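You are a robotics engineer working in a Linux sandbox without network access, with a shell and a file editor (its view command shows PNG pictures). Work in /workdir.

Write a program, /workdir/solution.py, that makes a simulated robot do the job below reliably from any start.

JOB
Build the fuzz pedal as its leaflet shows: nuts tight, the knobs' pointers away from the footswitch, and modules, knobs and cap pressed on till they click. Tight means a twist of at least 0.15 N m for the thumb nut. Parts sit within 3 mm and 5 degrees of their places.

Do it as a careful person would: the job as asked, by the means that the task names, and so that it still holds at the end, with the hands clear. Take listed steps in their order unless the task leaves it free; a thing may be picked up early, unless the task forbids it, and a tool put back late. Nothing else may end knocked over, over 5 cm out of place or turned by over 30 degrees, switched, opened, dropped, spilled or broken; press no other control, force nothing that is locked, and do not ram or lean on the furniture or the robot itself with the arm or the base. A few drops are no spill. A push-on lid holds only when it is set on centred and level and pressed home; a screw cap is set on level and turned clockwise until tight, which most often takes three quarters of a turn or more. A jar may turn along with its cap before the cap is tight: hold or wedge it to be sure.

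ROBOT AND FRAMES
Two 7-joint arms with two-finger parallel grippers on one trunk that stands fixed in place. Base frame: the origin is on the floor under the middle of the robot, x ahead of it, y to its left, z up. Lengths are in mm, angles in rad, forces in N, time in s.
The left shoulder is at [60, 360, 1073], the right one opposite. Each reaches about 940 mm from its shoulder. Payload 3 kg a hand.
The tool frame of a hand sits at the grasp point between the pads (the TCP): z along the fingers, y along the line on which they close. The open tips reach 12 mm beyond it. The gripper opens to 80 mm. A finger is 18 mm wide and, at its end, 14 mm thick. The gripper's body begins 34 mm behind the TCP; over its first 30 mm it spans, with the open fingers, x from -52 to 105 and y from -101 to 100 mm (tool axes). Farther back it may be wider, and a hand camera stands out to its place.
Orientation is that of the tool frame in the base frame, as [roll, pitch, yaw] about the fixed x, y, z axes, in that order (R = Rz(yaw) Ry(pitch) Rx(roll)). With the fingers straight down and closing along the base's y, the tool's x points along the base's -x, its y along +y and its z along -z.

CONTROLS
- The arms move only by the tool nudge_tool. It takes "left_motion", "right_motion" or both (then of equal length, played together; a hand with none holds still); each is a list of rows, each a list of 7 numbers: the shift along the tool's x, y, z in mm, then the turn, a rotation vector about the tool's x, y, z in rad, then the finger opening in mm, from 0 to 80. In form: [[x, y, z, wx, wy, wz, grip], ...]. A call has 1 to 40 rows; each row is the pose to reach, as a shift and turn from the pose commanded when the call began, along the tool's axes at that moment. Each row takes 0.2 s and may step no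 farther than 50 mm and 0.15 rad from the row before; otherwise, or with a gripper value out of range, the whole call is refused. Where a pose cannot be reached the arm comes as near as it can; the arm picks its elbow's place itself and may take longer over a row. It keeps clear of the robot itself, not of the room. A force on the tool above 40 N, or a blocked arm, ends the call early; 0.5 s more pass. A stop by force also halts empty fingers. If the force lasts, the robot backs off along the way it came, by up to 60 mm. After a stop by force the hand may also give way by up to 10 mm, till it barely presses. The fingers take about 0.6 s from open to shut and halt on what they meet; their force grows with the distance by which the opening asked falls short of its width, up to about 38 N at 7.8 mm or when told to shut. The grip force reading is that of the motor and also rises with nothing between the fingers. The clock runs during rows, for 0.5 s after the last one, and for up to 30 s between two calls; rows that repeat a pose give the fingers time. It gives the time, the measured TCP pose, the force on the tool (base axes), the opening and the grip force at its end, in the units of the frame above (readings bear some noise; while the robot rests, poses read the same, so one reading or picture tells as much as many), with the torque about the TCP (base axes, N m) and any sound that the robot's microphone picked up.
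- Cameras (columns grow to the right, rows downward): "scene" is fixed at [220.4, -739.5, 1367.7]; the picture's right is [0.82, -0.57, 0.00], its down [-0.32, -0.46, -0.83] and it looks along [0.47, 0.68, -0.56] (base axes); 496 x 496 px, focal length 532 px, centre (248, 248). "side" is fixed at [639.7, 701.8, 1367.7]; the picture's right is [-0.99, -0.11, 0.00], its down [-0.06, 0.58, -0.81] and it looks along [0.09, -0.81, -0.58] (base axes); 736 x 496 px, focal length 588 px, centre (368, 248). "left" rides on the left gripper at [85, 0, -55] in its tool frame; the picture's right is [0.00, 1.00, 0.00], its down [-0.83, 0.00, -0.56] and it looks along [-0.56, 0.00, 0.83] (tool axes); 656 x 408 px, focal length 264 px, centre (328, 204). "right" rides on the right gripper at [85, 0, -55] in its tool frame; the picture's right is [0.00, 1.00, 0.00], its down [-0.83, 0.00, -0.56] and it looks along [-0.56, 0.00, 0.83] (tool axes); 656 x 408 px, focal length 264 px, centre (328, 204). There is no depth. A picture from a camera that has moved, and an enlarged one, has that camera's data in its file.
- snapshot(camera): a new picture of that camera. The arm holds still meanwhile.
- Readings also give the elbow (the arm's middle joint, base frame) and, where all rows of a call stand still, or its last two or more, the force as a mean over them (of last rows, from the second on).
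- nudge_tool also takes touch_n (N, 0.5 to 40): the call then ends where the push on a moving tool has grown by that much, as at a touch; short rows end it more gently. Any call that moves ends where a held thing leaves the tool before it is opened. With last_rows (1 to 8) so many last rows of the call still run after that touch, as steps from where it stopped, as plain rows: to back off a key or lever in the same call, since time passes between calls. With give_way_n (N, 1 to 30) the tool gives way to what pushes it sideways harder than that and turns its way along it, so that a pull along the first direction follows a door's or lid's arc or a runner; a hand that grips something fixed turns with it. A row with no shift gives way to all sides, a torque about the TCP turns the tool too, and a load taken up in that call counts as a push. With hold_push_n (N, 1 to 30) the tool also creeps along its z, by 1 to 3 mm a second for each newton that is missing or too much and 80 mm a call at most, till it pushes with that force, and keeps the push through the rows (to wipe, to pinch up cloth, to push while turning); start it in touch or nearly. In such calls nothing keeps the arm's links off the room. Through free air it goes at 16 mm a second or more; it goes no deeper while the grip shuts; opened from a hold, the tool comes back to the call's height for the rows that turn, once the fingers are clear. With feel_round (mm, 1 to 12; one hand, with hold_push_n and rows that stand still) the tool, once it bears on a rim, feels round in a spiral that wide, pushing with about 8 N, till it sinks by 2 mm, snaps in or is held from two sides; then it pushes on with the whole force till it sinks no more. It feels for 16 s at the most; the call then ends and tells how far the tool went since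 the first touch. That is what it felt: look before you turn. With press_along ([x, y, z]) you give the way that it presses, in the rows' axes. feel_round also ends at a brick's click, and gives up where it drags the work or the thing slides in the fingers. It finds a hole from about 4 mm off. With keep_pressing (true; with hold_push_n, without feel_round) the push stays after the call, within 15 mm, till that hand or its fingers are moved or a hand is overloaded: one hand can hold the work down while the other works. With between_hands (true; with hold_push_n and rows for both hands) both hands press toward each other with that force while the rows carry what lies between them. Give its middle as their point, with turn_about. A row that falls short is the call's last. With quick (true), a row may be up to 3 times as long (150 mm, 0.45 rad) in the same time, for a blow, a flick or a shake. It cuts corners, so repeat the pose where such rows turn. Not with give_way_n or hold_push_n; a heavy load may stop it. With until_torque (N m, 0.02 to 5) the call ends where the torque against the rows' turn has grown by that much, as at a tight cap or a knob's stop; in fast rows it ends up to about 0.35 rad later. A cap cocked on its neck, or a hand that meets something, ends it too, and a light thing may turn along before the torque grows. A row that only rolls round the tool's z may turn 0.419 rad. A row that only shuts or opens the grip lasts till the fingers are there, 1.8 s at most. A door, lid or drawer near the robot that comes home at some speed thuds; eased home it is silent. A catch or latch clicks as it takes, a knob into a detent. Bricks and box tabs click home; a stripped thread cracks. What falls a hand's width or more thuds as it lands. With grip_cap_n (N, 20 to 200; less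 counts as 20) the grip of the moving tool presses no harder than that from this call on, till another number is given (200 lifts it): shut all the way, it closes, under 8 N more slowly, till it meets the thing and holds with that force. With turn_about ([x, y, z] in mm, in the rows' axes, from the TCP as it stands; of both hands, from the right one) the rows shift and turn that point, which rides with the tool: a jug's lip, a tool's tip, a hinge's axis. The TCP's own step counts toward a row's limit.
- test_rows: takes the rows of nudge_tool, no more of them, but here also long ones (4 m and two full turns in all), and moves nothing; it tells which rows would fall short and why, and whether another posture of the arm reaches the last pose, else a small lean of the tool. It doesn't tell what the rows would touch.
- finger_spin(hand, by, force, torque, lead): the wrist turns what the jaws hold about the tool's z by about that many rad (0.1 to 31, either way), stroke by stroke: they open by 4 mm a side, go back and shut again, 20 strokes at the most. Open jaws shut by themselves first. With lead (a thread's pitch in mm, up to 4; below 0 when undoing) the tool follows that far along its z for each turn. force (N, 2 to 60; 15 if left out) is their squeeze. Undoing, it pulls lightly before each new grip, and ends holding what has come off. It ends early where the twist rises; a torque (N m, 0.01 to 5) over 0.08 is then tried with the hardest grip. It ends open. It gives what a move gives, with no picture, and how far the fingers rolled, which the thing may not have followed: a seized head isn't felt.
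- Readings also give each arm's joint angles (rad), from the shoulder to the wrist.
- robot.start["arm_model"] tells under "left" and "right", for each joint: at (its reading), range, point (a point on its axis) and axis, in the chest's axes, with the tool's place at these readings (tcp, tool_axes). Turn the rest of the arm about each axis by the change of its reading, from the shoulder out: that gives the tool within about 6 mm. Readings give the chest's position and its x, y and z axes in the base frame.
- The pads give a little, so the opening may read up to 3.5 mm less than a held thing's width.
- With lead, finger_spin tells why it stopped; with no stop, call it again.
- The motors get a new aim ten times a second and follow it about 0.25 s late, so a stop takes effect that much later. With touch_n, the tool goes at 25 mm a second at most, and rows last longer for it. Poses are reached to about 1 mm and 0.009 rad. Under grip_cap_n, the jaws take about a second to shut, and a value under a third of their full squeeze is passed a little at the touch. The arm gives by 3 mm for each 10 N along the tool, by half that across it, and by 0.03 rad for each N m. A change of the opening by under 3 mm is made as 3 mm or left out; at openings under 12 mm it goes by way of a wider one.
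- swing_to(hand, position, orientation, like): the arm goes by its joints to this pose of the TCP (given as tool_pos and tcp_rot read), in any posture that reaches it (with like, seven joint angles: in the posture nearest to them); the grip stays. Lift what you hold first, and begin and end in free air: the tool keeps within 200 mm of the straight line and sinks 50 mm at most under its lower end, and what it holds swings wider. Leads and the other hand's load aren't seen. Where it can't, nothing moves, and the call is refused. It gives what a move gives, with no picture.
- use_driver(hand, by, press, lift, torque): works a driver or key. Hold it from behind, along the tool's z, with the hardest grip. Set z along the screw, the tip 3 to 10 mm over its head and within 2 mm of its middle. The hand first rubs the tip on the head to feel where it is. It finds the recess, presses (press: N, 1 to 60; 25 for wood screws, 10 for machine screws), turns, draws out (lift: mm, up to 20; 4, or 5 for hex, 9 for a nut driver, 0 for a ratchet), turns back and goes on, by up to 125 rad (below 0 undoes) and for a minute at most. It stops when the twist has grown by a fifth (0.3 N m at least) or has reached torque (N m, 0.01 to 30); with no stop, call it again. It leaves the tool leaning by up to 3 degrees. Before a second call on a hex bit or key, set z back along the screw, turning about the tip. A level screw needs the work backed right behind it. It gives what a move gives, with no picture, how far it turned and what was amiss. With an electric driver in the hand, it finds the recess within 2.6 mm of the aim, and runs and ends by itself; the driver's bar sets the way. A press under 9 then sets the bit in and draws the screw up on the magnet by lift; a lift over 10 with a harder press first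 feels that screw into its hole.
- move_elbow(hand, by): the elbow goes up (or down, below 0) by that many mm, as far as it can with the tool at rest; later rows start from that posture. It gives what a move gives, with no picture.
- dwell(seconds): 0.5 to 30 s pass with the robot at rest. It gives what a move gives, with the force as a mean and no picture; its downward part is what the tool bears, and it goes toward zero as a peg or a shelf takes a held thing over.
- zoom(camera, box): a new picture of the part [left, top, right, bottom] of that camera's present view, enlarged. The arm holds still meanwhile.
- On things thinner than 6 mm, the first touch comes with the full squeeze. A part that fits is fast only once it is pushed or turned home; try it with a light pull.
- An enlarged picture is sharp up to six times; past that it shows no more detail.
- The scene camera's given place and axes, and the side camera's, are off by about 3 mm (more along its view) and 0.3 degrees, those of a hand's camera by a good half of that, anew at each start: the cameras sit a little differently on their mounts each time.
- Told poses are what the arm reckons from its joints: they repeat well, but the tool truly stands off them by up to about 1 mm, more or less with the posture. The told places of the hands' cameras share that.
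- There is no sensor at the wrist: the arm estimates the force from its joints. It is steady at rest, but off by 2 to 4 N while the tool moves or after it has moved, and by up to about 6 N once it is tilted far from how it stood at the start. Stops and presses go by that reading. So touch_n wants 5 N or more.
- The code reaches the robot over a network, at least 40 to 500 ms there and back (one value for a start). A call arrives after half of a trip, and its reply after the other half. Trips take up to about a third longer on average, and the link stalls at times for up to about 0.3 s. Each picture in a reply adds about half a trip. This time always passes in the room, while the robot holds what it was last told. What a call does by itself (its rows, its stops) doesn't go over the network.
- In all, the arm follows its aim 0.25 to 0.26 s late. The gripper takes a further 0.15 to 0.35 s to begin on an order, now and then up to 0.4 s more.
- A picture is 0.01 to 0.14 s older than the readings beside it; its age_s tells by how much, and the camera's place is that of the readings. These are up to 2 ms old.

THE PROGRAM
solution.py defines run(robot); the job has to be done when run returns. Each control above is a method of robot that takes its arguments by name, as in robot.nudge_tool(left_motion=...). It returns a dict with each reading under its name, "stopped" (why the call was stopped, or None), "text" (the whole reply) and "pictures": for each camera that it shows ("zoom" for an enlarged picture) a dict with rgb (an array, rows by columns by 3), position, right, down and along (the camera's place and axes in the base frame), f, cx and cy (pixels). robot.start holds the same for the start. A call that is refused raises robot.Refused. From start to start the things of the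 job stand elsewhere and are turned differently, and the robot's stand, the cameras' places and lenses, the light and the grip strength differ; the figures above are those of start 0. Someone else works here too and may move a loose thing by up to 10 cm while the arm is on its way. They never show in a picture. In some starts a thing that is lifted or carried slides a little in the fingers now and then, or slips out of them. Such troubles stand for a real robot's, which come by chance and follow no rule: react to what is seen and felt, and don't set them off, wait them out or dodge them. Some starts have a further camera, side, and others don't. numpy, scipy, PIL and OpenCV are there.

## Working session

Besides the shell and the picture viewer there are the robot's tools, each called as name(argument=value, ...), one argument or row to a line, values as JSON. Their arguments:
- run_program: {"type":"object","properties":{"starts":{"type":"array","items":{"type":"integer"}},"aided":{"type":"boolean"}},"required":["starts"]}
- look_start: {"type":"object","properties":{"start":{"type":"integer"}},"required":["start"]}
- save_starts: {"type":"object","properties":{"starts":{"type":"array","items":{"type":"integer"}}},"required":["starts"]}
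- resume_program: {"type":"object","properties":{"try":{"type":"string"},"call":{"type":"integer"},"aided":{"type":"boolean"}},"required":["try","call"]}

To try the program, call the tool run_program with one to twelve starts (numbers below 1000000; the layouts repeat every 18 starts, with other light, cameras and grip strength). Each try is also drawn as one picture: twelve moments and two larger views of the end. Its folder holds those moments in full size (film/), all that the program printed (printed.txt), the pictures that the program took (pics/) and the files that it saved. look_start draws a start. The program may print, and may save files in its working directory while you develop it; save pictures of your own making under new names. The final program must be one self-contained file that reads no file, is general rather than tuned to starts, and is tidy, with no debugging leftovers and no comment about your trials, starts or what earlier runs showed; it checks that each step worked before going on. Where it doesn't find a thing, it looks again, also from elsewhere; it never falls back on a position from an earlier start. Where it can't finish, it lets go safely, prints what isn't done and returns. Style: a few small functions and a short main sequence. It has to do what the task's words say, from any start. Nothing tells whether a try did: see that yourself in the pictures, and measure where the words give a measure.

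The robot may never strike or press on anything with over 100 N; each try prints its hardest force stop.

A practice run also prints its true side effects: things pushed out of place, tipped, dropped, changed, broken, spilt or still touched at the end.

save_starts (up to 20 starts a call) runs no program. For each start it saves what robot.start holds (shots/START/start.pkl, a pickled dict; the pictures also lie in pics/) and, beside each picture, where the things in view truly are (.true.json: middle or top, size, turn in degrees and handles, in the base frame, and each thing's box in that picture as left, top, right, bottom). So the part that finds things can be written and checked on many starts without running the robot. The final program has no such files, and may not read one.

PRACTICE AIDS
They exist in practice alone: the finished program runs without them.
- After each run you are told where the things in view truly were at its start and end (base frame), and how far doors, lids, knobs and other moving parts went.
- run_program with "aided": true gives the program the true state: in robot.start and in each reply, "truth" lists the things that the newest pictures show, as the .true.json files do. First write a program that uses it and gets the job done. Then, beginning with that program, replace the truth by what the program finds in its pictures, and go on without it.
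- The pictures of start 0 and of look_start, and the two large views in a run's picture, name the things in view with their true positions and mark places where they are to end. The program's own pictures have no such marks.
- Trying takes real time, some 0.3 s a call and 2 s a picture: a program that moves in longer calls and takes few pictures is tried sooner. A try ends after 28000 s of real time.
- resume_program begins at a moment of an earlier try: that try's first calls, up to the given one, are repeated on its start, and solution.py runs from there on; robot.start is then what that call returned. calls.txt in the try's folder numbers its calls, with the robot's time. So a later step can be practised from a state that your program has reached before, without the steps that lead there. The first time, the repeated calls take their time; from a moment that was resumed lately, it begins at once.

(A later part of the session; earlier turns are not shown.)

```bash
cd /workdir && cat src/a_geom.py src/b_parts.py src/c_view.py
```

```text
import re
from collections import namedtuple
from contextlib import suppress
from copy import copy
from itertools import islice, product, takewhile

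import cv2
import numpy as np
from scipy import ndimage
from scipy.optimize import linprog
from scipy.spatial.transform import Rotation

UP = np.array([0.0, 0.0, 1.0])
TABLE = 745.0


class Trouble(Exception):
    """A step did not go as planned."""


class Stuck(Exception):
    """The job cannot be finished."""


def required(value, lack):
    if not value:
        raise Trouble(lack)
    return value


# ---------------------------------------------------------------- poses

def unit(v):
    return v / (np.linalg.norm(v, axis=-1, keepdims=True) + 1e-12)


def frame(place=(0, 0, 0), turn=(0, 0, 0)):
    """4 x 4 pose from a position and a rotation vector."""
    pose = np.eye(4)
    pose[:3, :3] = Rotation.from_rotvec(turn).as_matrix()
    pose[:3, 3] = place
    return pose


def level(place, yaw=0.0):
    return frame(place, yaw * UP)


def apply(pose, points):
    return np.asarray(points, float) @ pose[:3, :3].T + pose[:3, 3]


def inverse(pose):
    return np.linalg.inv(pose)


def turn_of(pose):
    return Rotation.from_matrix(pose[:3, :3]).as_rotvec()


def angle_between(pose, other):
    return np.linalg.norm(turn_of(inverse(pose) @ other))


def yaw_of(pose):
    return np.arctan2(pose[1, 0] - pose[0, 1], pose[0, 0] + pose[1, 1])


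def lean_of(pose):
    return np.arccos(np.clip(pose[2, 2], -1, 1))


def shifted(pose, by):
    return frame(by) @ pose


def turned(pose, turn):
    """The pose turned about its own origin by a rotation vector in base axes."""
    result = frame(turn=turn) @ pose
    result[:3, 3] = pose[:3, 3]
    return result


def squared(pose):
    """The pose tipped till its steepest axis is plumb."""
    axis = pose[:3, np.abs(pose[2, :3]).argmax()]
    return turned(pose, Rotation.align_vectors(np.sign(axis[2]) * UP, axis)[0].as_rotvec())


# ---------------------------------------------------------------- shapes

class Solid:
    """Convex body between two rings of corners, with points sampled along its edges.

    A smooth body has no creases in its side and no rounding at its foot."""

    def __init__(self, low, high, colour, rounding=0.0, smooth=False, flat=0):
        low, high = np.array(low, float), np.array(high, float)
        self.low, self.high, self.colour, self.flat = low, high, colour, flat
        self.corners = np.vstack([low, high])
        ahead = np.roll(np.arange(len(low)), -1)
        sides = unit(np.cross(low[ahead] - low, high - low))
        self.normals = np.vstack([sides, UP, -UP])
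        self.reach = (self.normals @ self.corners.T).max(axis=1)
        step = np.clip(np.ptp(self.corners, axis=0).max() / 24, 0.8, 3.0)
        self.edges = []
        for i, j in enumerate(ahead):
            if flat:
                self.sample(high[i], high[j], flat * UP, flat * UP, 0.0, True, step)
                continue
            self.sample(high[i], high[j], sides[i], UP, rounding, True, step)
            self.sample(low[i], low[j], sides[i], -UP, rounding * (not smooth), True, step)
            self.sample(low[j], high[j], sides[i], sides[j], rounding * (not smooth), not smooth, step)

    def sample(self, start, end, face, other, rounding, crease, step):
        length = np.linalg.norm(end - start)
        count = max(1, round(length / step))
        inset = rounding * (face + other) / (1 + face @ other)
        for share in (np.arange(count) + 0.5) / count:
            point = start + share * (end - start) - inset
            self.edges.append([*point, *(end - start) / length, *face, *other, rounding, crease, length / count])

    def filling(self, step):
        """Points spread through the body."""
        limits = zip(self.corners.min(axis=0), self.corners.max(axis=0))
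        axes = [np.linspace(low, high, int(np.ceil((high - low) / step)) + 1) for low, high in limits]
        points = np.stack(np.meshgrid(*axes), axis=-1).reshape(-1, 3)
        return np.vstack([self.corners, points[(points @ self.normals.T < self.reach + 0.01).all(axis=1)]])

    def blocks(self, points, eye):
        """Which of the points this body hides from the eye."""
        room = self.reach - 0.1 - points @ self.normals.T
        rate = (eye - points) @ self.normals.T
        share = room / np.where(np.abs(rate) < 1e-9, 1e-9, rate)
        enter = np.where(rate < 0, share, 0).max(axis=1)
        return np.maximum(enter, 0) < np.where(rate >= 0, share, 1).min(axis=1)


def box(x, y, z, colour, rounding=0.0, flat=0):
    """Box between the limits x, y and z; flat makes it a mere marking that faces up (1) or down (-1)."""
    (x0, x1), (y0, y1) = sorted(x), sorted(y)
    ring = [(x0, y0), (x1, y0), (x1, y1), (x0, y1)]
    return Solid([(*c, z[0]) for c in ring], [(*c, z[1]) for c in ring], colour, rounding, flat=flat)


def rod(x, y, radius, z, colour, rounding=0.0, sides=24, top=None, flat=0):
    """Upright cylinder or, with another radius at its top, a cone."""
    angles = (np.arange(sides) + 0.5) * 2 * np.pi / sides
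    rings = [[(x + r * np.cos(a), y + r * np.sin(a), height) for a in angles]
             for r, height in ((radius, z[0]), (top or radius, z[1]))]
    return Solid(*rings, colour, rounding, smooth=sides > 12, flat=flat)


def hole(x, y, radius, z, facing=1):
    return rod(x, y, radius, (z - 0.01, z), None, flat=facing)


class Shape:
    """A rigid thing made of solids."""

    def __init__(self, solids):
        self.solids = solids
        self.bodies = [solid for solid in solids if not solid.flat]
        self.edges = np.vstack([solid.edges for solid in solids])
        self.owner = np.concatenate([[i] * len(solid.edges) for i, solid in enumerate(solids)])
        self.rank = np.arange(len(self.edges)) * 0.618034 % 1
        self.corners = np.vstack([solid.corners for solid in solids])
        self.middle = (self.corners.min(axis=0) + self.corners.max(axis=0)) / 2
        self.radius = np.linalg.norm(self.corners - self.middle, axis=1).max()
        self.filling = np.vstack([solid.filling(np.clip(self.radius / 12, 3, 20)) for solid in solids])
        self.patches = [(solid.colour, 0.7 * corner + 0.3 * solid.corners.mean(axis=0)) for solid in solids
                        if solid.colour for corner in solid.corners[::len(solid.corners) // 8]]

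    def nears(self, points, margin):
        """Whether any of the points lies within a margin of the shape."""
        return any((points @ solid.normals.T < solid.reach + margin).all(axis=1).any() for solid in self.bodies)

    def hides(self, pose, points, eye):
        back = inverse(pose)
        points, eye = apply(back, points), apply(back, eye)
        hidden = np.zeros(len(points), bool)
        near = np.linalg.norm(np.cross(unit(points - eye), self.middle - eye), axis=1) < self.radius
        for solid in self.bodies if near.any() else ():
            hidden[near] |= solid.blocks(points[near], eye)
        return hidden

    def contours(self, pose, eye, gap):
        """Edge points seen from the eye, about gap apart, with their directions and sharpness."""
        eye = apply(inverse(pose), eye)
        point, along, face, other = (self.edges[:, i:i + 3] for i in (0, 3, 6, 9))
        rounding, crease = self.edges[:, 12:13], self.edges[:, 13] > 0
        view = unit(eye - point)
        facing = [(side * view).sum(axis=1) > 0 for side in (face, other)]
        outline = facing[0] != facing[1]
        across = unit(np.cross(along, view))
        across *= np.sign((across * (face + other)).sum(axis=1, keepdims=True))
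        point = point + rounding * np.where(outline[:, None], across, unit(face + other))
        index = np.flatnonzero((outline | (facing[0] & crease)) & (self.rank * gap < self.edges[:, 14]))
        for i, solid in enumerate(self.solids):
            if not solid.flat:
                index = index[~solid.blocks(point[index], eye) | (self.owner[index] == i)]
        sharp = np.where(outline, 1, 1 / (1 + (rounding[:, 0] / 0.8) ** 4))
        return apply(pose, point[index]), along[index] @ pose[:3, :3].T, sharp[index]


# ---------------------------------------------------------------- the kit
# Every part has its origin in the middle of its underside, z up. In the pedal, x runs from
# the footswitch to the knobs and y to the left.

STUDS = [(2.0, 60.5), (2.0, -60.5)]
SHAFTS = [(40.0, 42.0), (40.0, 0.0), (40.0, -42.0)]
SWITCH = (-37.0, 0.0)
SOCKETS = {"red": (16.0, 21.0), "yellow": (16.0, -21.0)}


def peg(place, radius, tip, z):
    """A rod that narrows to its tip."""
    return [rod(*place, radius, z[:2], None), rod(*place, radius, z[1:], None, top=tip)]


def stud_solids(base):
    return [solid for stud in STUDS for solid in peg(stud, 2.55, 1.55, np.add(base, (39, 54.4, 55.9)))]


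def shaft_solids(base):
    z = np.add(base, (12.8, 21.3, 32.3, 33.6, 42, 44))
    solids = [rod(*SWITCH, 6, z[[1, 3]], None), *peg(SWITCH, 3.5, 2.7, z[3:])]
    for shaft in SHAFTS:
        solids += [rod(*shaft, 3.85, z[[0, 2]], None), *peg(shaft, 2.85, 2.25, z[[2, 4, 5]])]
    return solids


def case_solids():
    solids = [box((-58, 58), (-70, 70), (0.5, 6), "orange"), rod(*SWITCH, 4, (6, 12), None)]
    for side in (-1, 1):
        solids += [box((-60, 60), (side * 69.3, side * 72.5), (0, 39), "orange", 0.8),
                   box((side * 56.8, side * 60), (-72.5, 72.5), (0, 39), "orange", 0.8),
                   rod(16, side * 44, 4, (6, 12), None), rod(16, side * 44, 1.5, (12, 19), None),
                   rod(48, side * 44, 4, (6, 12), None),
                   box((-29.7 + side * 24.5, -29.7 + side * 26.5), (22, 54), (6, 14), None)]
        solids += [box((x, x + 10), (38 + side * 14, 38 + side * 16), (6, 14), None) for x in (-54.2, -15.2)]
    return solids + [rod(*stud, 6, (6, 39), None) for stud in STUDS] + stud_solids(0)


def board_solids():
    solids = [box((4.1, 53.8), (-51.8, 51.8), (0, 1.8), "green"), box((-50.8, 4.1), (-13.9, 13.9), (0, 1.8), "green"),
              box((-46, -28), (-9, 9), (1.8, 21.3), "blue", 0.5), hole(16, 44, 2.2, 1.8), hole(16, -44, 2.2, 1.8),
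              *(rod(*shaft, 8.1, (1.8, 12.8), None) for shaft in SHAFTS), *shaft_solids(0)]
    for colour, (x, y) in SOCKETS.items():
        for side in (-1, 1):
            solids += [box((x + side * 6.3, x + side * 8.4), (y - 10.45, y + 10.45), (1.8, 6.7), colour),
                       box((x - 6.3, x + 6.3), (y + side * 8.35, y + side * 10.45), (1.8, 6.7), colour)]
    return solids


def lid_solids(bottom):
    return [box((-60, 60), (-72.5, 72.5), (bottom, 3), "orange"), box((-3, 7), (-20, 20), (3, 21.5), None, 1.5),
            hole(*SWITCH, 7.25, 3), *(hole(*shaft, 5.2, 3) for shaft in SHAFTS),
            *(hole(*stud, 2.95, 3) for stud in STUDS)]


def mat_solids():
    rests = [((74, 130), 210), ((0, 130), 237), ((0, 130), 253), ((74, 130), 280), ((20, 120), -215), ((20, 120), -275)]
    return [box((-172.5, 172.5), (-367.5, 367.5), (-8, 0), "grey"),
            *(box(x, (y - 4, y + 4), (0, 8), None) for x, y in rests)]


SHAPES = {
    "mat": Shape(mat_solids()),
    "case": Shape(case_solids()),
    "board": Shape(board_solids()),
    "lid": Shape(lid_solids(0)),
    "shut case": Shape(lid_solids(-39) + stud_solids(-39) + shaft_solids(-27)),
    "battery": Shape([box((-24, 8), (-13.2, 13.2), (0, 17.1), "blue", 1.4),
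                      box((8, 21.4), (-13.2, 13.2), (0, 17.1), "pale", 1.4)]),
    "red": Shape([box((-6.05, 6.05), (-8, 8), (0, 19), "red", 1.2)]),
    "yellow": Shape([box((-6.05, 6.05), (-8, 8), (0, 19), "yellow", 1.2)]),
    "nut": Shape([rod(0, 0, 12.55, (4, 13), "yellow", sides=12), rod(0, 0, 7, (0, 4), None),
                  hole(0, 0, 2.8, 13), hole(0, 0, 2.8, 0, -1)]),
    "knob": Shape([rod(0, 0, 9.4, (0, 16.5), "dark", 1.1),
                   box((0.9, 8.9), (-0.85, 0.85), (16.5, 16.6), "pale", flat=1), hole(0, 0, 3.1, 0, -1)]),
    "cap": Shape([rod(0, 0, 12.05, (0, 13.15), "pale", 1.4), hole(0, 0, 3.7, 0, -1)]),
}
# The mouths of the bores, by which the ends of a round part are told apart.
BORES = {kind: Shape([solid for solid in SHAPES[kind].solids if solid.flat and not solid.colour])
         for kind in ("nut", "knob", "cap")}
# For each part, in the leaflet's order: what it sits on, its places in the pedal, how far over
# a place it begins to engage and how far over it it first bears, and what makes it fast.
Seat = namedtuple("Seat", "owner places entry bears fixing")
SEATS = {"battery": Seat("case", [(-29.75, 38, 6)], 8, 2, None),
         "board": Seat("case", [(0, 0, 12)], 7, 0, None),
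         "red": Seat("board", [(*SOCKETS["red"], 13.8)], 5, 0.2, "snap"),
         "yellow": Seat("board", [(*SOCKETS["yellow"], 13.8)], 5, 0.2, "snap"),
         "lid": Seat("case", [(0, 0, 39)], 17, 0, None),
         "nut": Seat("lid", [(*stud, 42) for stud in STUDS], 14, 5.2, "thread"),
         "knob": Seat("lid", [(*shaft, 44) for shaft in SHAFTS], 12, 1.2, "snap"),
         "cap": Seat("lid", [(*SWITCH, 46.2)], 10, 1.2, "snap")}
STEPS = [(kind, place) for kind, seat in SEATS.items() for place in seat.places]
KIT = ["case", "lid", "board", "battery", "nut", "nut", "red", "yellow", "cap", "knob", "knob", "knob"]
MAIN_COLOUR = {"case": "orange", "lid": "orange", "board": "green", "battery": "blue", "red": "red",
               "yellow": "yellow", "nut": "yellow", "cap": "pale", "knob": "dark"}


def spins(count, repeats=1):
    """Turns about z, evenly spread over the share of a circle after which a part looks the same."""
    return [level((0, 0, 0), 2 * np.pi * i / count / repeats) for i in range(count)]


def spun(turns, *rests):
    return [turn @ rest for turn, rest in product(turns, rests)]


UPRIGHT, LYING, INVERTED, _ = QUARTERS = [frame(turn=(0, i * np.pi / 2, 0)) for i in range(4)]
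EDGEWAYS = frame(turn=(np.pi / 2, 0, 0))
MODULE_RESTS = spun(spins(12, 2), LYING, UPRIGHT, EDGEWAYS)
# The ways in which a part may lie on the table.
RESTS = {"case": spins(90), "lid": spins(90), "board": spins(72), "red": MODULE_RESTS, "yellow": MODULE_RESTS,
         "battery": spun(spins(48), UPRIGHT, EDGEWAYS) + spun(spins(12, 2), *QUARTERS[1::2]),
         "nut": spun(spins(3, 12), UPRIGHT, INVERTED) + spun(spins(24), LYING),
         "knob": [INVERTED] + spun(spins(24), UPRIGHT, *spun([LYING], *spins(3))),
         "cap": [UPRIGHT, INVERTED] + spun(spins(24), frame(turn=(0, np.radians(85), 0)))}
LEANS = [frame(turn=lean * spin[:3, 0]) for lean, count in ((0.25, 6), (0.5, 12), (0.75, 12)) for spin in spins(count)]
# The poses in which a part looks the same. A module does so upside down, but snaps in only one way up.
MODULE_TWINS = spun(spins(2), UPRIGHT, frame((0, 0, 19), (0, np.pi, 0)))
TWINS = {"red": MODULE_TWINS, "yellow": MODULE_TWINS, "nut": spins(12), "cap": spins(12)}


def resting(shape, turn, place):
    """The pose of a shape that is turned so, with its middle over the place and its lowest point on it."""
    corners = apply(turn, shape.corners)
< truncated lines 331-351 >
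..., 2] < -0.5 for end in self.ends)

    @property
    def middle(self):
        return apply(self.pose, self.shape.middle)


class Relief:
    """The height of whatever stands on the table, on a grid of 2 mm, with a slope for the leaflet behind the mat."""

    def __init__(self, mat, parts):
        behind = np.arange(350, 1150, 2) - mat.pose[0, 3] - 230
        self.heights = np.tile(mat.pose[2, 3] - 8 + 2 * behind.clip(0), (800, 1)).astype(np.float32)
        bodies = [apply(part.pose, solid.corners) for part in [mat, *parts] for solid in part.shape.bodies]
        for corners in sorted(bodies, key=lambda corners: corners[:, 2].max()):
            cv2.fillConvexPoly(self.heights, cv2.convexHull(self.cells(corners)), corners[:, 2].max())
        self.grown = {}

    @staticmethod
    def cells(points):
        return np.clip(np.round((points[..., :2] - (350, -800)) / 2), 0, (399, 799)).astype(np.int32)

    def under(self, points, margin=0):
        """The greatest height within the margin around each point."""
        if margin not in self.grown:
            disc = cv2.getStructuringElement(cv2.MORPH_ELLIPSE, (margin | 1, margin | 1))
            self.grown[margin] = cv2.dilate(self.heights, disc)
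        cells = self.cells(points)
        return self.grown[margin][cells[..., 1], cells[..., 0]]

    def clearance(self, points, margin):
        return (points[..., 2] - self.under(points, margin)).min(axis=-1)

    def support(self, shape, pose):
        """The pose tipped and lowered till the shape rests on the relief."""
        centre, points = apply(pose, shape.middle), apply(pose, shape.filling)
        x, y, _ = (points - centre).T
        rise, *tilt = linprog([1, 0, 0], np.c_[-np.ones(len(x)), -y, x], points[:, 2] - self.under(points),
                              bounds=[(None, None), (-0.5, 0.5), (-0.5, 0.5)]).x
        return frame(centre + rise * UP, (*tilt, 0)) @ shifted(pose, -centre)

    def settle(self, part):
        """The pose of a resting part, with the small error in its seen height taken out."""
        gap = self.clearance(apply(part.pose, part.shape.filling), 0)
        return shifted(part.pose, -np.clip(gap, -2.5, 2.5) * UP)


# ---------------------------------------------------------------- pictures

class View:
    """A picture with its camera's pose and whatever stands in front of it."""

    def __init__(self, rgb, f, centre, pose, grey, screens=()):
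        self.rgb, self.f, self.centre, self.pose, self.grey = rgb, f, np.array(centre), pose, grey
        self.eye, self.size, self.screens = pose[:3, 3], np.array(rgb.shape[1::-1]), list(screens)
        red, green, blue = cv2.split(np.log(rgb.astype(np.float32) + 20))
        tones = cv2.merge([(red + green + blue) * 0.2, red - green, (red + green) / 2 - blue])
        self.tones = cv2.GaussianBlur(tones, (0, 0), 0.8)

    def project(self, points):
        local = (points - self.eye) @ self.pose[:3, :3]
        return self.centre + self.f * local[..., :2] / np.maximum(local[..., 2:], 1.0)

    def scale(self, point):
        """Pixels per millimetre at a point."""
        return self.f / max((point - self.eye) @ self.pose[:3, 2], 1.0)

    def ground(self, pixels, height):
        """Where the rays through pixels meet the level plane at a height."""
        slope = (np.asarray(pixels, float) - self.centre) / self.f
        rays = slope @ self.pose[:3, :2].T + self.pose[:3, 2]
        return self.eye + rays * (height - self.eye[2]) / np.minimum(rays[..., 2:], -1e-3)

    def window(self, point, half, grain):
        """The square that reaches half around a point, at one pixel for each grain millimetres."""
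        factor, side = 1 / (grain * self.scale(point)), 2 * int(half / grain) + 1
        shift = side // 2 - factor * self.project(point)
        smooth = cv2.GaussianBlur(self.rgb, (0, 0), max(0.4 / factor, 0.3))
        rgb = cv2.warpAffine(smooth, np.c_[factor * np.eye(2), shift], (side, side), borderMode=cv2.BORDER_REPLICATE)
        return View(rgb, self.f * factor, self.centre * factor + shift, self.pose, self.grey, self.screens)

    def shows(self, points, margin=3):
        pixels = self.project(points)
        seen = ((pixels > margin) & (pixels < self.size - 1 - margin)).all(axis=1)
        for shape, pose in self.screens:
            seen[seen] = ~shape.hides(pose, points[seen], self.eye)
        return seen

    def covered(self, parts, rim, colours=None):
        """Mask of what the parts cover, or only their solids of some colours, with a rim in pixels."""
        mask = np.zeros(self.rgb.shape[:2], np.uint8)
        for part in parts:
            for solid in part.shape.bodies:
                if not part.covered and (colours is None or solid.colour in colours):
                    outline = cv2.convexHull(self.project(apply(part.pose, solid.corners)).astype(np.int32))
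                    cv2.fillConvexPoly(mask, outline, 1)
                    cv2.polylines(mask, [outline], True, 1, int(rim))
        return mask > 0

    def landing(self, shape, pixel, relief):
        """Where on the ray through a pixel the middle of a shape is when it rests on the relief."""
        for height in np.arange(TABLE + 70, TABLE - 20, -2):
            ground = np.median(relief.under(self.ground(pixel, height + shape.middle[2]) + shape.filling - shape.middle))
            if ground >= height:
                break
        return self.ground(pixel, min(ground, height + 2) + shape.middle[2])

    def colours(self, grain):
        """Masks of the kit's colours, judged against the grey of the mat."""
        smooth = cv2.GaussianBlur(self.rgb.astype(np.float32), (0, 0), 1.0)
        red, green, blue = cv2.split(np.log((smooth + 8) / (self.grey + 8)))
        redness, yellowness, light = red - green, green - blue, (red + green + blue) / 3
        coarse = cv2.resize(light, None, fx=grain / 6, fy=grain / 6, interpolation=cv2.INTER_AREA)
        light = light - cv2.resize(ndimage.median_filter(coarse, 9), light.shape[::-1])
        neutral = (np.abs(redness) < 0.23) & (np.abs(yellowness + 0.08) < 0.25)
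        return {"orange": (redness > 0.48) & (redness < 0.92) & (yellowness < 0.8),
                "red": (redness > 0.8) & (redness - yellowness > 0.6),
                "yellow": (yellowness > 0.7) & (redness > 0) & (redness < 0.55),
                "green": (redness < -0.14) & (yellowness > 0.15), "blue": (yellowness < -0.14) & (redness < 0.2),
                "pale": neutral & (light > 0.2), "dark": neutral & (light < -0.1),
                "grey": np.hypot(redness, yellowness) < 0.12}

    def contours(self, shape, pose, gap=0.0):
        """Visible edge points of a shape, their pixels, the normals there and their sharpness."""
        points, along, sharp = shape.contours(pose, self.eye, gap)
        seen = self.shows(points)
        pixels = self.project(points[seen])
        tangent = unit(self.project(points[seen] + 0.1 * along[seen]) - pixels)
        return points[seen], pixels, tangent[:, ::-1] * (1, -1), sharp[seen]

    def edge_offsets(self, pixels, normals, reach):
        """For each pixel, how far along its normal the likeliest edge lies, and its contrast."""
        steps = np.arange(-np.ceil(reach) - 2, np.ceil(reach) + 2.1, 0.5)
        profile = 0
        for aside in (-1.5, 0.0, 1.5):
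            middle = pixels + aside * normals[:, ::-1] * (1, -1)
            grid = (middle[:, None] + steps[:, None] * normals[:, None]).astype(np.float32)
            profile += cv2.remap(self.tones, grid, None, cv2.INTER_LINEAR, borderMode=cv2.BORDER_REPLICATE) / 3
        slope = np.linalg.norm(profile[:, 4:] - profile[:, :-4], axis=2)
        before, at, after, steps = slope[:, :-2], slope[:, 1:-1], slope[:, 2:], steps[3:-3]
        merit = np.sqrt(at) * (at >= before) * (at > after) * np.exp(-(steps / reach) ** 2)
        rows, best = np.arange(len(pixels)), merit.argmax(axis=1)
        before, at, after = before[rows, best], at[rows, best], after[rows, best]
        fraction = np.clip((after - before) / (4 * at - 2 * before - 2 * after + 1e-9), -1, 1)
        return steps[best] + 0.5 * fraction, at * (merit[rows, best] > 0)


def fit(shape, pose, views, spread, reach=2.5, axes=np.eye(3)):
    """Moves a shape till its edges lie on those in the views; gives its pose and how well it matches.

    spread tells how far the given pose may be off, in mm along and in rad about the axes."""
    centre, stiffness = apply(pose, shape.middle), 1 / np.square(spread)
    change, fitted = np.zeros(6), pose
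    for reach in np.geomspace(reach, 0.4, 8):
        normal, pull, matches = np.diag(stiffness), -stiffness * change, []
        for view in views:
            scale = view.scale(centre)
            points, pixels, normals, sharp = view.contours(shape, fitted, 2 / scale)
            if len(points) < 8:
                continue
            offsets, contrast = view.edge_offsets(pixels, normals, max(1.5, reach * scale))
            grain, strength = max(0.15, 0.35 / scale), np.clip(contrast / 0.1, 0, 1) ** 2
            weight = strength * sharp / (1 + (offsets / max(0.6, 0.4 * reach * scale)) ** 2) ** 2
            weight *= 60 / max(len(points), 120) / grain ** 2
            lean = ((pixels - view.centre) * normals).sum(axis=1) / view.f
            across = np.c_[normals, -lean] @ view.pose[:3, :3].T
            rates = np.hstack([across @ axes, np.cross(points - centre, across) @ axes])
            normal = normal + rates.T @ (rates * weight[:, None])
            pull = pull + rates.T @ (weight * offsets / scale)
            near = np.abs(offsets) < (2 + shape.radius / 70) * grain * scale
            matches.append(strength * near @ sharp / max(sharp.sum(), 20))
        change = change + np.linalg.solve(normal, pull)
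        fitted = frame(centre + axes @ change[:3], axes @ change[3:]) @ shifted(pose, -centre)
    return fitted, min(matches, default=0)


def best_fit(shape, guesses, *details):
    return max((fit(shape, guess, *details) for guess in guesses), key=lambda result: result[1])


def sweep(shape, pose, view, spans, axes=np.eye(3)):
    """Slides a shape along the first two axes and turns it about the third to where it lies most on edges.

    It tries a grid of poses for each of the spans in turn."""
    for span in spans:
        centre, steps, options = apply(pose, shape.middle), np.linspace(-span, span, 21), [(0, pose)]
        points, _, normals, sharp = view.contours(shape, pose, 5 / view.scale(centre))
        blur = span * view.scale(centre) / 25
        smooth = cv2.GaussianBlur(view.tones, (0, 0), blur) * np.hypot(blur, 2)
        slopes = [cv2.Sobel(smooth, -1, *way, ksize=3) / 4 for way in ((1, 0), (0, 1))]
        shifts = np.array(list(product(steps, steps))) @ axes[:, :2].T
        for step in steps if len(points) else ():
            turn = frame(centre, step / shape.radius * axes[:, 2]) @ frame(-centre)
            pixels = view.project(apply(turn, points) + shifts[:, None]).astype(np.float32)
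            across = sum(cv2.remap(slope, pixels, None, cv2.INTER_LINEAR) * normal[:, None]
                         for slope, normal in zip(slopes, normals.T))
            contrast = (across ** 2).sum(axis=2)
            ratings = contrast / (contrast + 0.01) @ sharp
            options.append((ratings.max(), shifted(turn @ pose, shifts[ratings.argmax()])))
        _, pose = max(options, key=lambda option: option[0])
    return pose


class Search:
    """Slides poses of a shape over a view, by span at most, and rates them by edges and colours."""

    def __init__(self, shape, view, middle, span):
        self.shape, self.grain = shape, max(0.7, shape.radius / 45)
        self.view = view.window(middle, 1.15 * shape.radius + span + 4 * self.grain, self.grain)
        self.slide = int(span / self.grain)
        slopes = [cv2.Sobel(self.view.tones, cv2.CV_32F, *way, ksize=3) / 4 for way in ((1, 0), (0, 1))]
        maps = self.view.colours(self.grain)
        for way, angle in enumerate(np.arange(8) * np.pi / 8):
            slope = np.linalg.norm(slopes[0] * np.cos(angle) + slopes[1] * np.sin(angle), axis=2)
            maps[way] = slope / (slope + 0.1)
        self.maps = {name: np.pad(values.astype(np.float32), self.slide) for name, values in maps.items()}

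    def mean(self, names, pixels):
        side, spots = 2 * self.slide + 1, np.clip(pixels.round().astype(int), 0, self.view.size - 1)
        windows = (self.maps[name][v:v + side, u:u + side] for name, (u, v) in zip(names, spots))
        return sum(windows, np.zeros((side, side), np.float32)) / max(len(names), 8)

    def rate(self, pose):
        """The best rating of a pose, and the pose slid to where it earns that."""
        view, centre = self.view, apply(pose, self.shape.middle)
        _, pixels, normals, _ = view.contours(self.shape, pose, 2.5 * self.grain)
        ways = np.round(np.arctan2(normals[:, 1], normals[:, 0]) * 8 / np.pi).astype(int) % 8
        colours, patches = zip(*self.shape.patches)
        edges, colours = self.mean(ways, pixels), self.mean(colours, view.project(apply(pose, patches)))
        best = np.unravel_index((edges + 0.25 * colours).argmax(), edges.shape)
        place = view.ground(view.project(centre) + best[::-1] - self.slide, centre[2])
        return edges[best] + 0.6 * colours[best], shifted(pose, place - centre)

    def best(self, poses):
        return max(map(self.rate, poses), key=lambda entry: entry[0])

    def leaders(self, poses, count):
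        """The few best rated poses that differ in their turn, and the best one that has its ends swapped."""
        rated, kept = sorted(map(self.rate, poses), key=lambda entry: -entry[0]), []
        for rating, pose in takewhile(lambda entry: entry[0] > rated[0][0] - count / 30 and len(kept) < count, rated):
            if all(angle_between(pose, other) > 1.8 / count for _, other in kept):
                kept.append((rating, pose))
        swapped = [entry for entry in rated if lean_of(inverse(entry[1]) @ rated[0][1]) > 2.8]
        return kept + swapped[:1]

    def prop(self, pose, relief):
        """The best rating and pose near the given one in which the shape rests on a relief."""
        for _ in range(3):
            rating, pose = self.best(relief.support(self.shape, turned(pose, yaw * UP)) for yaw in (-0.06, 0, 0.06))
        return rating, pose

    def climb(self, rating, pose):
        """Tilts, turns and raises a pose for as long as its rating grows."""
        for step in np.array([3, 3, 1.5, 1.5, 1.5, 1.5, 1]) * self.grain:
            centre = apply(pose, self.shape.middle)
            turns = [frame(centre, axis * step / self.shape.radius * 1.5) @ shifted(pose, -centre)
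                     for axis in np.vstack([np.eye(3), -np.eye(3)])]
            raised = [shifted(pose, way * step * unit(self.view.eye - centre)) for way in (-2, 2)]
            rating, pose = self.best([pose] + turns + (raised if self.shape.radius > 20 else []))
        return rating, pose
```

```bash
cd /workdir && sed -n 122,150p src/b_parts.py; cat src/g_bench.py src/h_job.py
```

```text
TWINS = {"red": MODULE_TWINS, "yellow": MODULE_TWINS, "nut": spins(12), "cap": spins(12)}


def resting(shape, turn, place):
    """The pose of a shape that is turned so, with its middle over the place and its lowest point on it."""
    corners = apply(turn, shape.corners)
    return shifted(turn, place - np.r_[apply(turn, shape.middle)[:2], corners[:, 2].min()])


class Part:
    def __init__(self, kind, pose):
        self.kind, self.shape, self.pose, self.twins = kind, SHAPES[kind], pose, TWINS.get(kind, [UPRIGHT])
        self.mounted = self.covered = self.wedged = False

    def at(self, pose):
        moved = copy(self)
        moved.pose = pose
        return moved

    @property
    def ends(self):
        """One twin for each end that may be the upper one."""
        return {round(twin[2, 2]): twin for twin in self.twins}.values()

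    @property
    def inverted(self):
        return all((self.pose @ end)[2, 2] < -0.5 for end in self.ends)

    @property


# ---------------------------------------------------------------- moving things

class Bench:
    """The two arms and what is known of the things on the table."""

    def __init__(self, robot):
        self.arms = [Arm(robot, "left"), Arm(robot, "right")]
        # A picture that shows nothing to measure makes the reckoning fail, which is trouble like any other.
        self.troubles = (Trouble, robot.Refused, ValueError, IndexError, cv2.error)
        self.mat, self.parts, self.reserved, self.active = None, [], [], None
        self.known, self.misses, self.way_back, self.home, self.unchecked = False, [], None, None, None

    def first(self, kind):
        return required(next((part for part in self.parts if part.kind == kind), None), f"no {kind} is in sight")

    def loose(self):
        return [part for part in self.parts if not part.mounted]

    def pedal(self):
        return [part for part in self.parts if part.mounted]

    def outside(self):
        """The member by which the pedal is best seen."""
        return next((part for part in self.pedal() if part.kind == "lid"), self.first("case"))

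    def relief(self, without=None, also=()):
        return Relief(self.mat, [part for part in [*self.parts, *also] if part is not without])

    def update(self, part, pose):
        """Notes a new pose of a part; the members of the pedal go together."""
        change = pose @ inverse(part.pose)
        for member in self.parts:
            if member is part or member.mounted and part.mounted:
                member.pose = change @ member.pose

    def note_shut(self):
        """From now on the lid stands for the whole outside of the pedal."""
        self.first("lid").shape = SHAPES["shut case"]
        for member in self.pedal():
            member.covered = member.kind != "lid"

    def close_up(self, arm, part, margin, points=None):
        """A picture round a part or some points, with all other parts as things that may hide it."""
        view = arm.close_up(apply(part.pose, part.shape.corners) if points is None else points, margin)
        view.screens += [(other.shape, other.pose) for other in self.parts if other is not part and not other.covered]
        return view

    def overview(self, arm):
        """A sharp picture of the hand's half of the table from straight above."""
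        arm.rise(900)
        arm.opening = 80.0
        arm.withdraw(hand_pose((640, 240 * arm.side, 1060), np.pi, (0, -0.6, 0)))
        if self.mat is None:
            arm.calibrate()
        whole = arm.picture()
        boxes = [(left, top, left + 246, top + 153) for top in (27, 180) for left in (82, 328)]
        tiles = [arm.picture(box) for box in boxes]
        evened = [tile.rgb * (whole.rgb[top:bottom, left:right].mean(axis=(0, 1)) / tile.rgb.mean(axis=(0, 1)))
                  for tile, (left, top, right, bottom) in zip(tiles, boxes)]
        rgb = np.vstack([np.hstack(evened[:2]), np.hstack(evened[2:])]).clip(0, 255).astype(np.uint8)
        view = View(rgb, tiles[0].f, tiles[0].centre, whole.pose, arm.grey, whole.screens)
        arm.grey = view.grey = mat_grey(view)
        return view

    def survey(self):
        """Finds the pedal and all loose parts anew."""
        views = [self.overview(arm) for arm in sorted(self.arms, key=lambda arm: arm is not self.active)]
        self.active, self.mat = None, self.mat or find_mat(views)
        self.parts = self.pedal()
        if self.parts:
            pedal = self.outside()
            view = min(views, key=lambda view: abs(view.eye[1] - pedal.middle[1]))
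            self.update(pedal, track(pedal, view))
        for kind in dict.fromkeys(KIT):
            missing = KIT.count(kind) - sum(part.kind == kind for part in self.parts)
            if missing:
                found = find_parts(kind, missing, views, self.mat, self.parts, self.misses)
                self.parts += [part for _, part in found[:missing]]
        self.first("case").mounted = self.known = True

    def engage(self, arm):
        """Makes room for one arm by drawing the other back."""
        if arm is not self.active:
            next(other for other in self.arms if other is not arm).park()
            self.active = arm

    def travel(self, arm, goal):
        """Goes up, across and down to a pose, no higher than the things on the way call for."""
        self.engage(arm)
        points = [PALM.filling, finger_points(max(arm.opening, arm.gap))]
        points = np.vstack(points + ([apply(arm.hold, arm.held.shape.filling)] if arm.held else []))
        relief = self.relief(arm.held)
        needed = max(pose[2, 3] + 8 - relief.clearance(apply(pose, points), 8)
                     for pose in [arm.pose] + arm.path(arm.pose, goal, 10))
        arm.rise(needed)
        arm.go(shifted(goal, max(0, needed - goal[2, 3]) * UP))

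    def see_pedal(self, arm, member=None, points=None):
        """Measures where the pedal stands, from the whole of it or from one member of it round some points."""
        seen = member or self.outside()
        view = self.close_up(arm, seen, 20, points)
        self.update(seen, refind(seen, view, PEDAL_SPREAD))
        return view

    def look(self, arm, part):
        """Finds a part near where it was, from the hand's place or else from another side; gives the picture."""
        if part.mounted:
            return self.see_pedal(arm)
        for turn in (0, np.copysign(1.3, arm.wrist_turn(arm.pose))):
            if turn:
                self.travel(arm, arm.pose @ level((0, 0, 0), turn))
            view = self.close_up(arm, part, 12)
            rating, match, pose = locate(part.kind, view, part.middle, 12, self.relief(part), part.pose)
            if rating > 1.2 and match > 0.45:
                twins = spun([pose], *TWINS.get(part.kind, [UPRIGHT]))
                part.pose = min(twins, key=lambda twin: angle_between(twin, part.pose))
                return view
        self.miss(part)

    def miss(self, part):
        self.misses.append(part)
        raise Trouble(f"the {part.kind} is not where it was")

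    def approach(self, part, planner):
        """Brings a hand over a part and plans anew with what it sees there; gives the plan and the picture."""
        plan = planner() or cheapest(picks(self, part, Relief(self.mat, [])))
        required(plan, f"the {part.kind} is out of reach")
        if plan.arm.elbow_drift > 0.9:
            plan.arm.park()
        for _ in range(3):
            arm = plan.arm
            arm.opening = opening_for(part, plan.grasp)
            self.travel(arm, shifted(part.pose @ plan.grasp.pose, 65 * UP))
            view, plan = self.look(arm, part), planner()
            if not plan or plan.arm is arm and angle_between(arm.pose, part.pose @ plan.grasp.pose) < 0.5:
                break
        return plan, view

    def take(self, part, planner):
        """Grips a part; gives the plan that goes with the grip, or None where there is no way."""
        plan, high = self.approach(part, planner)
        if not plan:
            return None
        arm, grasp = plan.arm, plan.grasp
        arm.opening = opening_for(part, grasp)
        self.travel(arm, backed_off(part.pose @ grasp.pose, 45))
        arm.go(backed_off(part.pose @ grasp.pose, 20), 8, touch_n=10)
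        spread = PEDAL_SPREAD if part.mounted else spread_on(is_uneven(part.shape, part.pose, self.relief(part)))
        pose, match = fit(part.shape, part.pose, [high, self.close_up(arm, part, 6)], spread, 1.5)
        if match < 0.3:
            self.miss(part)
        self.update(part, pose)
        arm.go(backed_off(part.pose @ grasp.pose, 12), 4, touch_n=8)
        arm.go(part.pose @ grasp.pose, 3, touch_n=8)
        arm.grip(0)
        arm.clicked = False
        required(-4 < arm.gap - grasp.width < 2, f"the fingers missed the {part.kind}")
        if not part.mounted:
            arm.held, arm.hold, self.way_back = part, inverse(arm.pose) @ part.pose, plan._replace(goal=part.pose)
        return plan

    def put_down(self, plan):
        """Sets the held part down where the plan has its goal."""
        arm, part = plan.arm, plan.arm.held
        hand = let_down(part.shape, plan.goal, inverse(arm.hold)) @ inverse(arm.hold)
        self.travel(arm, shifted(hand, 12 * UP))
        arm.go(shifted(hand, 10 * UP))
        if arm.move(shifted(hand, 3 * UP), 3, touch_n=9):
            arm.move(shifted(hand, -3 * UP), 1, touch_n=7)
        arm.release()
        part.pose, part.wedged = plan.goal, False

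    def move_aside(self, part):
        """Puts a part on a free spot, if there is a way; gives whether there was."""
        plan = plan_aside(self, part) and self.take(part, lambda: plan_aside(self, part))
        if plan:
            self.put_down(plan)
        return bool(plan)

    def let_go(self):
        """Puts back what is still held and opens the fingers."""
        self.known, arm = False, self.active
        with suppress(*self.troubles):
            if arm and arm.held:
                arm.grip(0)
                if arm.gap > 3 and not arm.held.mounted:
                    self.put_down(self.way_back)
        with suppress(*self.troubles):
            if arm and not arm.opening:
                arm.release()


# ---------------------------------------------------------------- the job

def slide_pedal(bench, goal):
    """Slides the pedal over the mat till its case has the given pose."""
    case, member = bench.first("case"), bench.outside()
    goal = goal @ inverse(case.pose) @ member.pose
    plan = required(bench.take(member, lambda: plan_direct(bench, member, goal)), "no way to take hold of the pedal")
    bench.home = case.pose if bench.home is None else bench.home
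    plan.arm.go(shifted(goal, (member.pose - goal)[2, 3] * UP) @ plan.grasp.pose, 6, touch_n=25)
    bench.update(member, goal)
    plan.arm.release(rise=55)
    bench.see_pedal(plan.arm)


def shift_pedal(bench, goals):
    """Clears a way and slides the pedal to one of the goals."""
    route = plan_route(bench, goals)
    bench.reserved = route + finished_pedal(route[-1].pose)
    for part in to_clear(bench, route):
        bench.move_aside(part)
    slide_pedal(bench, route[-1].pose)


def draw_pedal_near(bench):
    """Brings the pedal to where both hands reach all of it from above, unless it stands there."""
    pose = bench.first("case").pose
    goals = [level((x, y, pose[2, 3])) for x in (690, 675) for y in (0, 12, -12, 24, -24)]
    if min(np.linalg.norm((goal - pose)[:3, 3]) for goal in goals) > 20 or abs(yaw_of(pose)) > 0.3:
        shift_pedal(bench, goals)
    bench.reserved = finished_pedal(bench.first("case").pose)


def set_free(bench, part):
    """Moves away what hems a part in, a loose thing or the pedal; failing that, the fingers do with less room."""
    case = bench.first("case")
    beside = bench.relief(part).under(part.middle) < case.pose[2, 3] + 4
    if any(picks(bench, part, Relief(bench.mat, bench.pedal()))):
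        gaps = {other: np.linalg.norm(other.middle - part.middle) - other.shape.radius for other in bench.loose()}
        bench.reserved.append(Part("case", level(part.middle)))
        neighbours = [other for other in sorted(gaps, key=gaps.get) if other is not part and gaps[other] < 70]
        if any(map(bench.move_aside, neighbours)):
            return
    elif beside and any(picks(bench, part, Relief(bench.mat, []))):
        away = 60 * unit((case.middle - part.middle) * (1, 1, 0))
        shift_pedal(bench, [shifted(case.pose, apply(frame(turn=turn * UP), away)) for turn in (0, 0.5, -0.5)])
        return
    required(not part.wedged, f"no way to take the {part.kind}")
    part.wedged = True


def fetch(bench, kind, place):
    """Takes up a part for a place in the pedal, after standing it up or moving it into the open if need be."""
    def direct(part):
        return plan_direct(bench, part, bench.first("case").pose @ level(place))

    parts = required([part for part in bench.loose() if part.kind == kind], f"no {kind} is in sight")
    part = min(parts, key=lambda part: getattr(direct(part), "cost", np.inf))
    for _ in range(6):
        draw_pedal_near(bench)
        plan = bench.take(part, lambda: direct(part) or plan_aside(bench, part))
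        if not plan:
            set_free(bench, part)
        elif plan.final:
            return part, plan
        else:
            bench.put_down(plan)
    raise Trouble(f"the {kind} cannot be taken as it has to be held")


def insert(bench, arm, seat):
    """Lowers the held part into a seat, which is its pose in the pedal, till it bears there."""
    part, case = arm.held, bench.first("case")
    owner, _, entry, bears, _ = SEATS[part.kind]

    def hand(height):
        return shifted(case.pose @ seat @ inverse(arm.hold), height * UP)

    def is_in():
        return arm.pose[2, 3] < hand(bears + 2.5)[2, 3]

    high = max(entry + 14, 50 - apply(seat, part.shape.corners)[:, 2].min())
    arm.see_held()
    for width in (2.5, 4, 4, 5.5):
        bench.travel(arm, hand(high))
        arm.see_held()
        bench.see_pedal(arm)
        arm.go(hand(high), 8)
        arm.go(hand(entry + 9), 4, touch_n=8)
        arm.see_held()
        bench.see_pedal(arm, bench.first(owner), apply(case.pose @ seat, 1.2 * part.shape.corners))
        if arm.move(hand(entry + 2), 2, touch_n=8):
            arm.move(hand(-3), 0.7, touch_n=6)
        if not is_in():
            arm.feel(width)
        if is_in():
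            return
    raise Trouble(f"the {part.kind} does not go into its place")


def turn_over(bench, part, plan):
    """Lays down a module that proved to be upside down, noting which end belongs up."""
    part.twins = [twin for twin in MODULE_TWINS if twin[2, 2] * part.pose[2, 2] < 0]
    plan.arm.rise(plan.arm.pose[2, 3] + 12)
    plan.arm.see_held()
    landing = find_room(bench, part, [plan._replace(goal=toppled(plan.grasp))], can_stand_up)
    bench.put_down(required(landing, f"no room to turn the {part.kind} over"))


def tighten(bench, arm):
    """Runs the held nut down its stud till it is felt to be tight and is seen to lie on the lid."""
    nut, idle, height = arm.held, [arm.torque], arm.pose[2, 3]
    nut.mounted, lid_top = True, bench.first("lid").pose[2, 3] + 3
    lowest = height - nut.pose[2, 3] + lid_top
    for _ in range(30):
        roll = arm.roll
        if arm.screw() and arm.wind_up(np.mean(idle)):
            with suppress(Trouble):
                arm.see_held()
            if nut.pose[2, 3] < lid_top + 2:
                return
        height = max(lowest, height - PITCH * (arm.roll - roll) / (2 * np.pi))
        arm.turn_back(height)
        idle.append(arm.torque)
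    raise Stuck("a nut does not get tight")


def put_in(bench, kind, place):
    """Puts a part in its place in the pedal and makes it fast; gives the part and how it was held."""
    fixing = SEATS[kind].fixing
    for _ in range(3):
        part, plan = fetch(bench, kind, place)
        arm, seat = plan.arm, inverse(bench.first("case").pose) @ plan.goal
        insert(bench, arm, seat)
        if fixing == "thread":
            tighten(bench, arm)
        if fixing != "snap" or arm.press(PUSHES[:2] if len(part.ends) > 1 else PUSHES):
            arm.release(4, rise=45)
            part.pose, part.mounted = bench.first("case").pose @ seat, True
            return part, plan
        required(kind in SOCKETS, f"the {kind} does not click")
        turn_over(bench, part, plan)
    raise Trouble(f"the {kind} does not click")


def look_over(bench, part, plan, height=45):
    """Brings the hand over a mounted part and measures where the pedal stands."""
    bench.travel(plan.arm, shifted(part.pose @ plan.grasp.pose, height * UP))
    bench.see_pedal(plan.arm, bench.first("case") if part.kind == "lid" else None)


def seen_in_place(bench, part, plan, height=45):
    """The pose in which a mounted part is seen from above."""
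    look_over(bench, part, plan, height)
    return refind(part, bench.close_up(plan.arm, part, 8), [2, 2, 2, 0.03, 0.03, 0.08])


def aim(bench, knob, plan):
    """Twists a knob on its shaft till it is seen to point away from the footswitch."""
    for _ in range(4):
        seen = seen_in_place(bench, knob, plan)
        twist = yaw_of(knob.pose @ inverse(seen))
        if abs(twist) < 0.03:
            return
        plan.arm.go(turned(knob.pose @ plan.grasp.pose, -twist * UP), 4, touch_n=8)
        plan.arm.grip(0)
        plan.arm.go(turned(plan.arm.pose, twist * UP))
        plan.arm.release(4, rise=45)
    required(abs(twist) < 0.07, "a knob does not point the right way")


def check_seat(bench, part, plan):
    """Makes sure that a part that is only laid in sits in its place."""
    for height in (45, 80):
        with suppress(Trouble):
            seen = part.at(seen_in_place(bench, part, plan, height))
            if np.linalg.norm(seen.middle - part.middle) < 2.8 and angle_between(seen.pose, part.pose) < 0.06:
                return
    part.mounted, bench.unchecked = False, None
    raise Trouble(f"the {part.kind} does not sit in its place")


def mount(bench, kind, place):
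    """Mounts a part and looks it over; after trouble in the looking, only that is done again."""
    bench.unchecked = bench.unchecked or put_in(bench, kind, place)
    if kind == "knob":
        aim(bench, *bench.unchecked)
    elif kind == "nut":
        look_over(bench, *bench.unchecked)
    elif not SEATS[kind].fixing:
        check_seat(bench, *bench.unchecked)
    if kind == "lid":
        bench.note_shut()
    bench.unchecked = None


def attempt(bench, step, *details):
    """Does a step. After trouble it lets go, looks over the whole table again and starts the step anew."""
    for left in reversed(range(6)):
        try:
            if not bench.known:
                bench.survey()
            return step(bench, *details)
        except bench.troubles as trouble:
            if not left:
                raise Stuck(trouble) from trouble
            bench.let_go()


def run(robot):
    bench, to_mount = Bench(robot), list(STEPS)
    try:
        attempt(bench, draw_pedal_near)
        while to_mount:
            attempt(bench, mount, *to_mount[0])
            to_mount.pop(0)
        attempt(bench, slide_pedal, bench.home)
    except Stuck as reason:
        bench.let_go()
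        print(f"Stopped: {reason}. Not done:", ", ".join(kind for kind, _ in to_mount) or "putting the pedal back")
    for arm in bench.arms:
        with suppress(*bench.troubles):
            arm.park()
```

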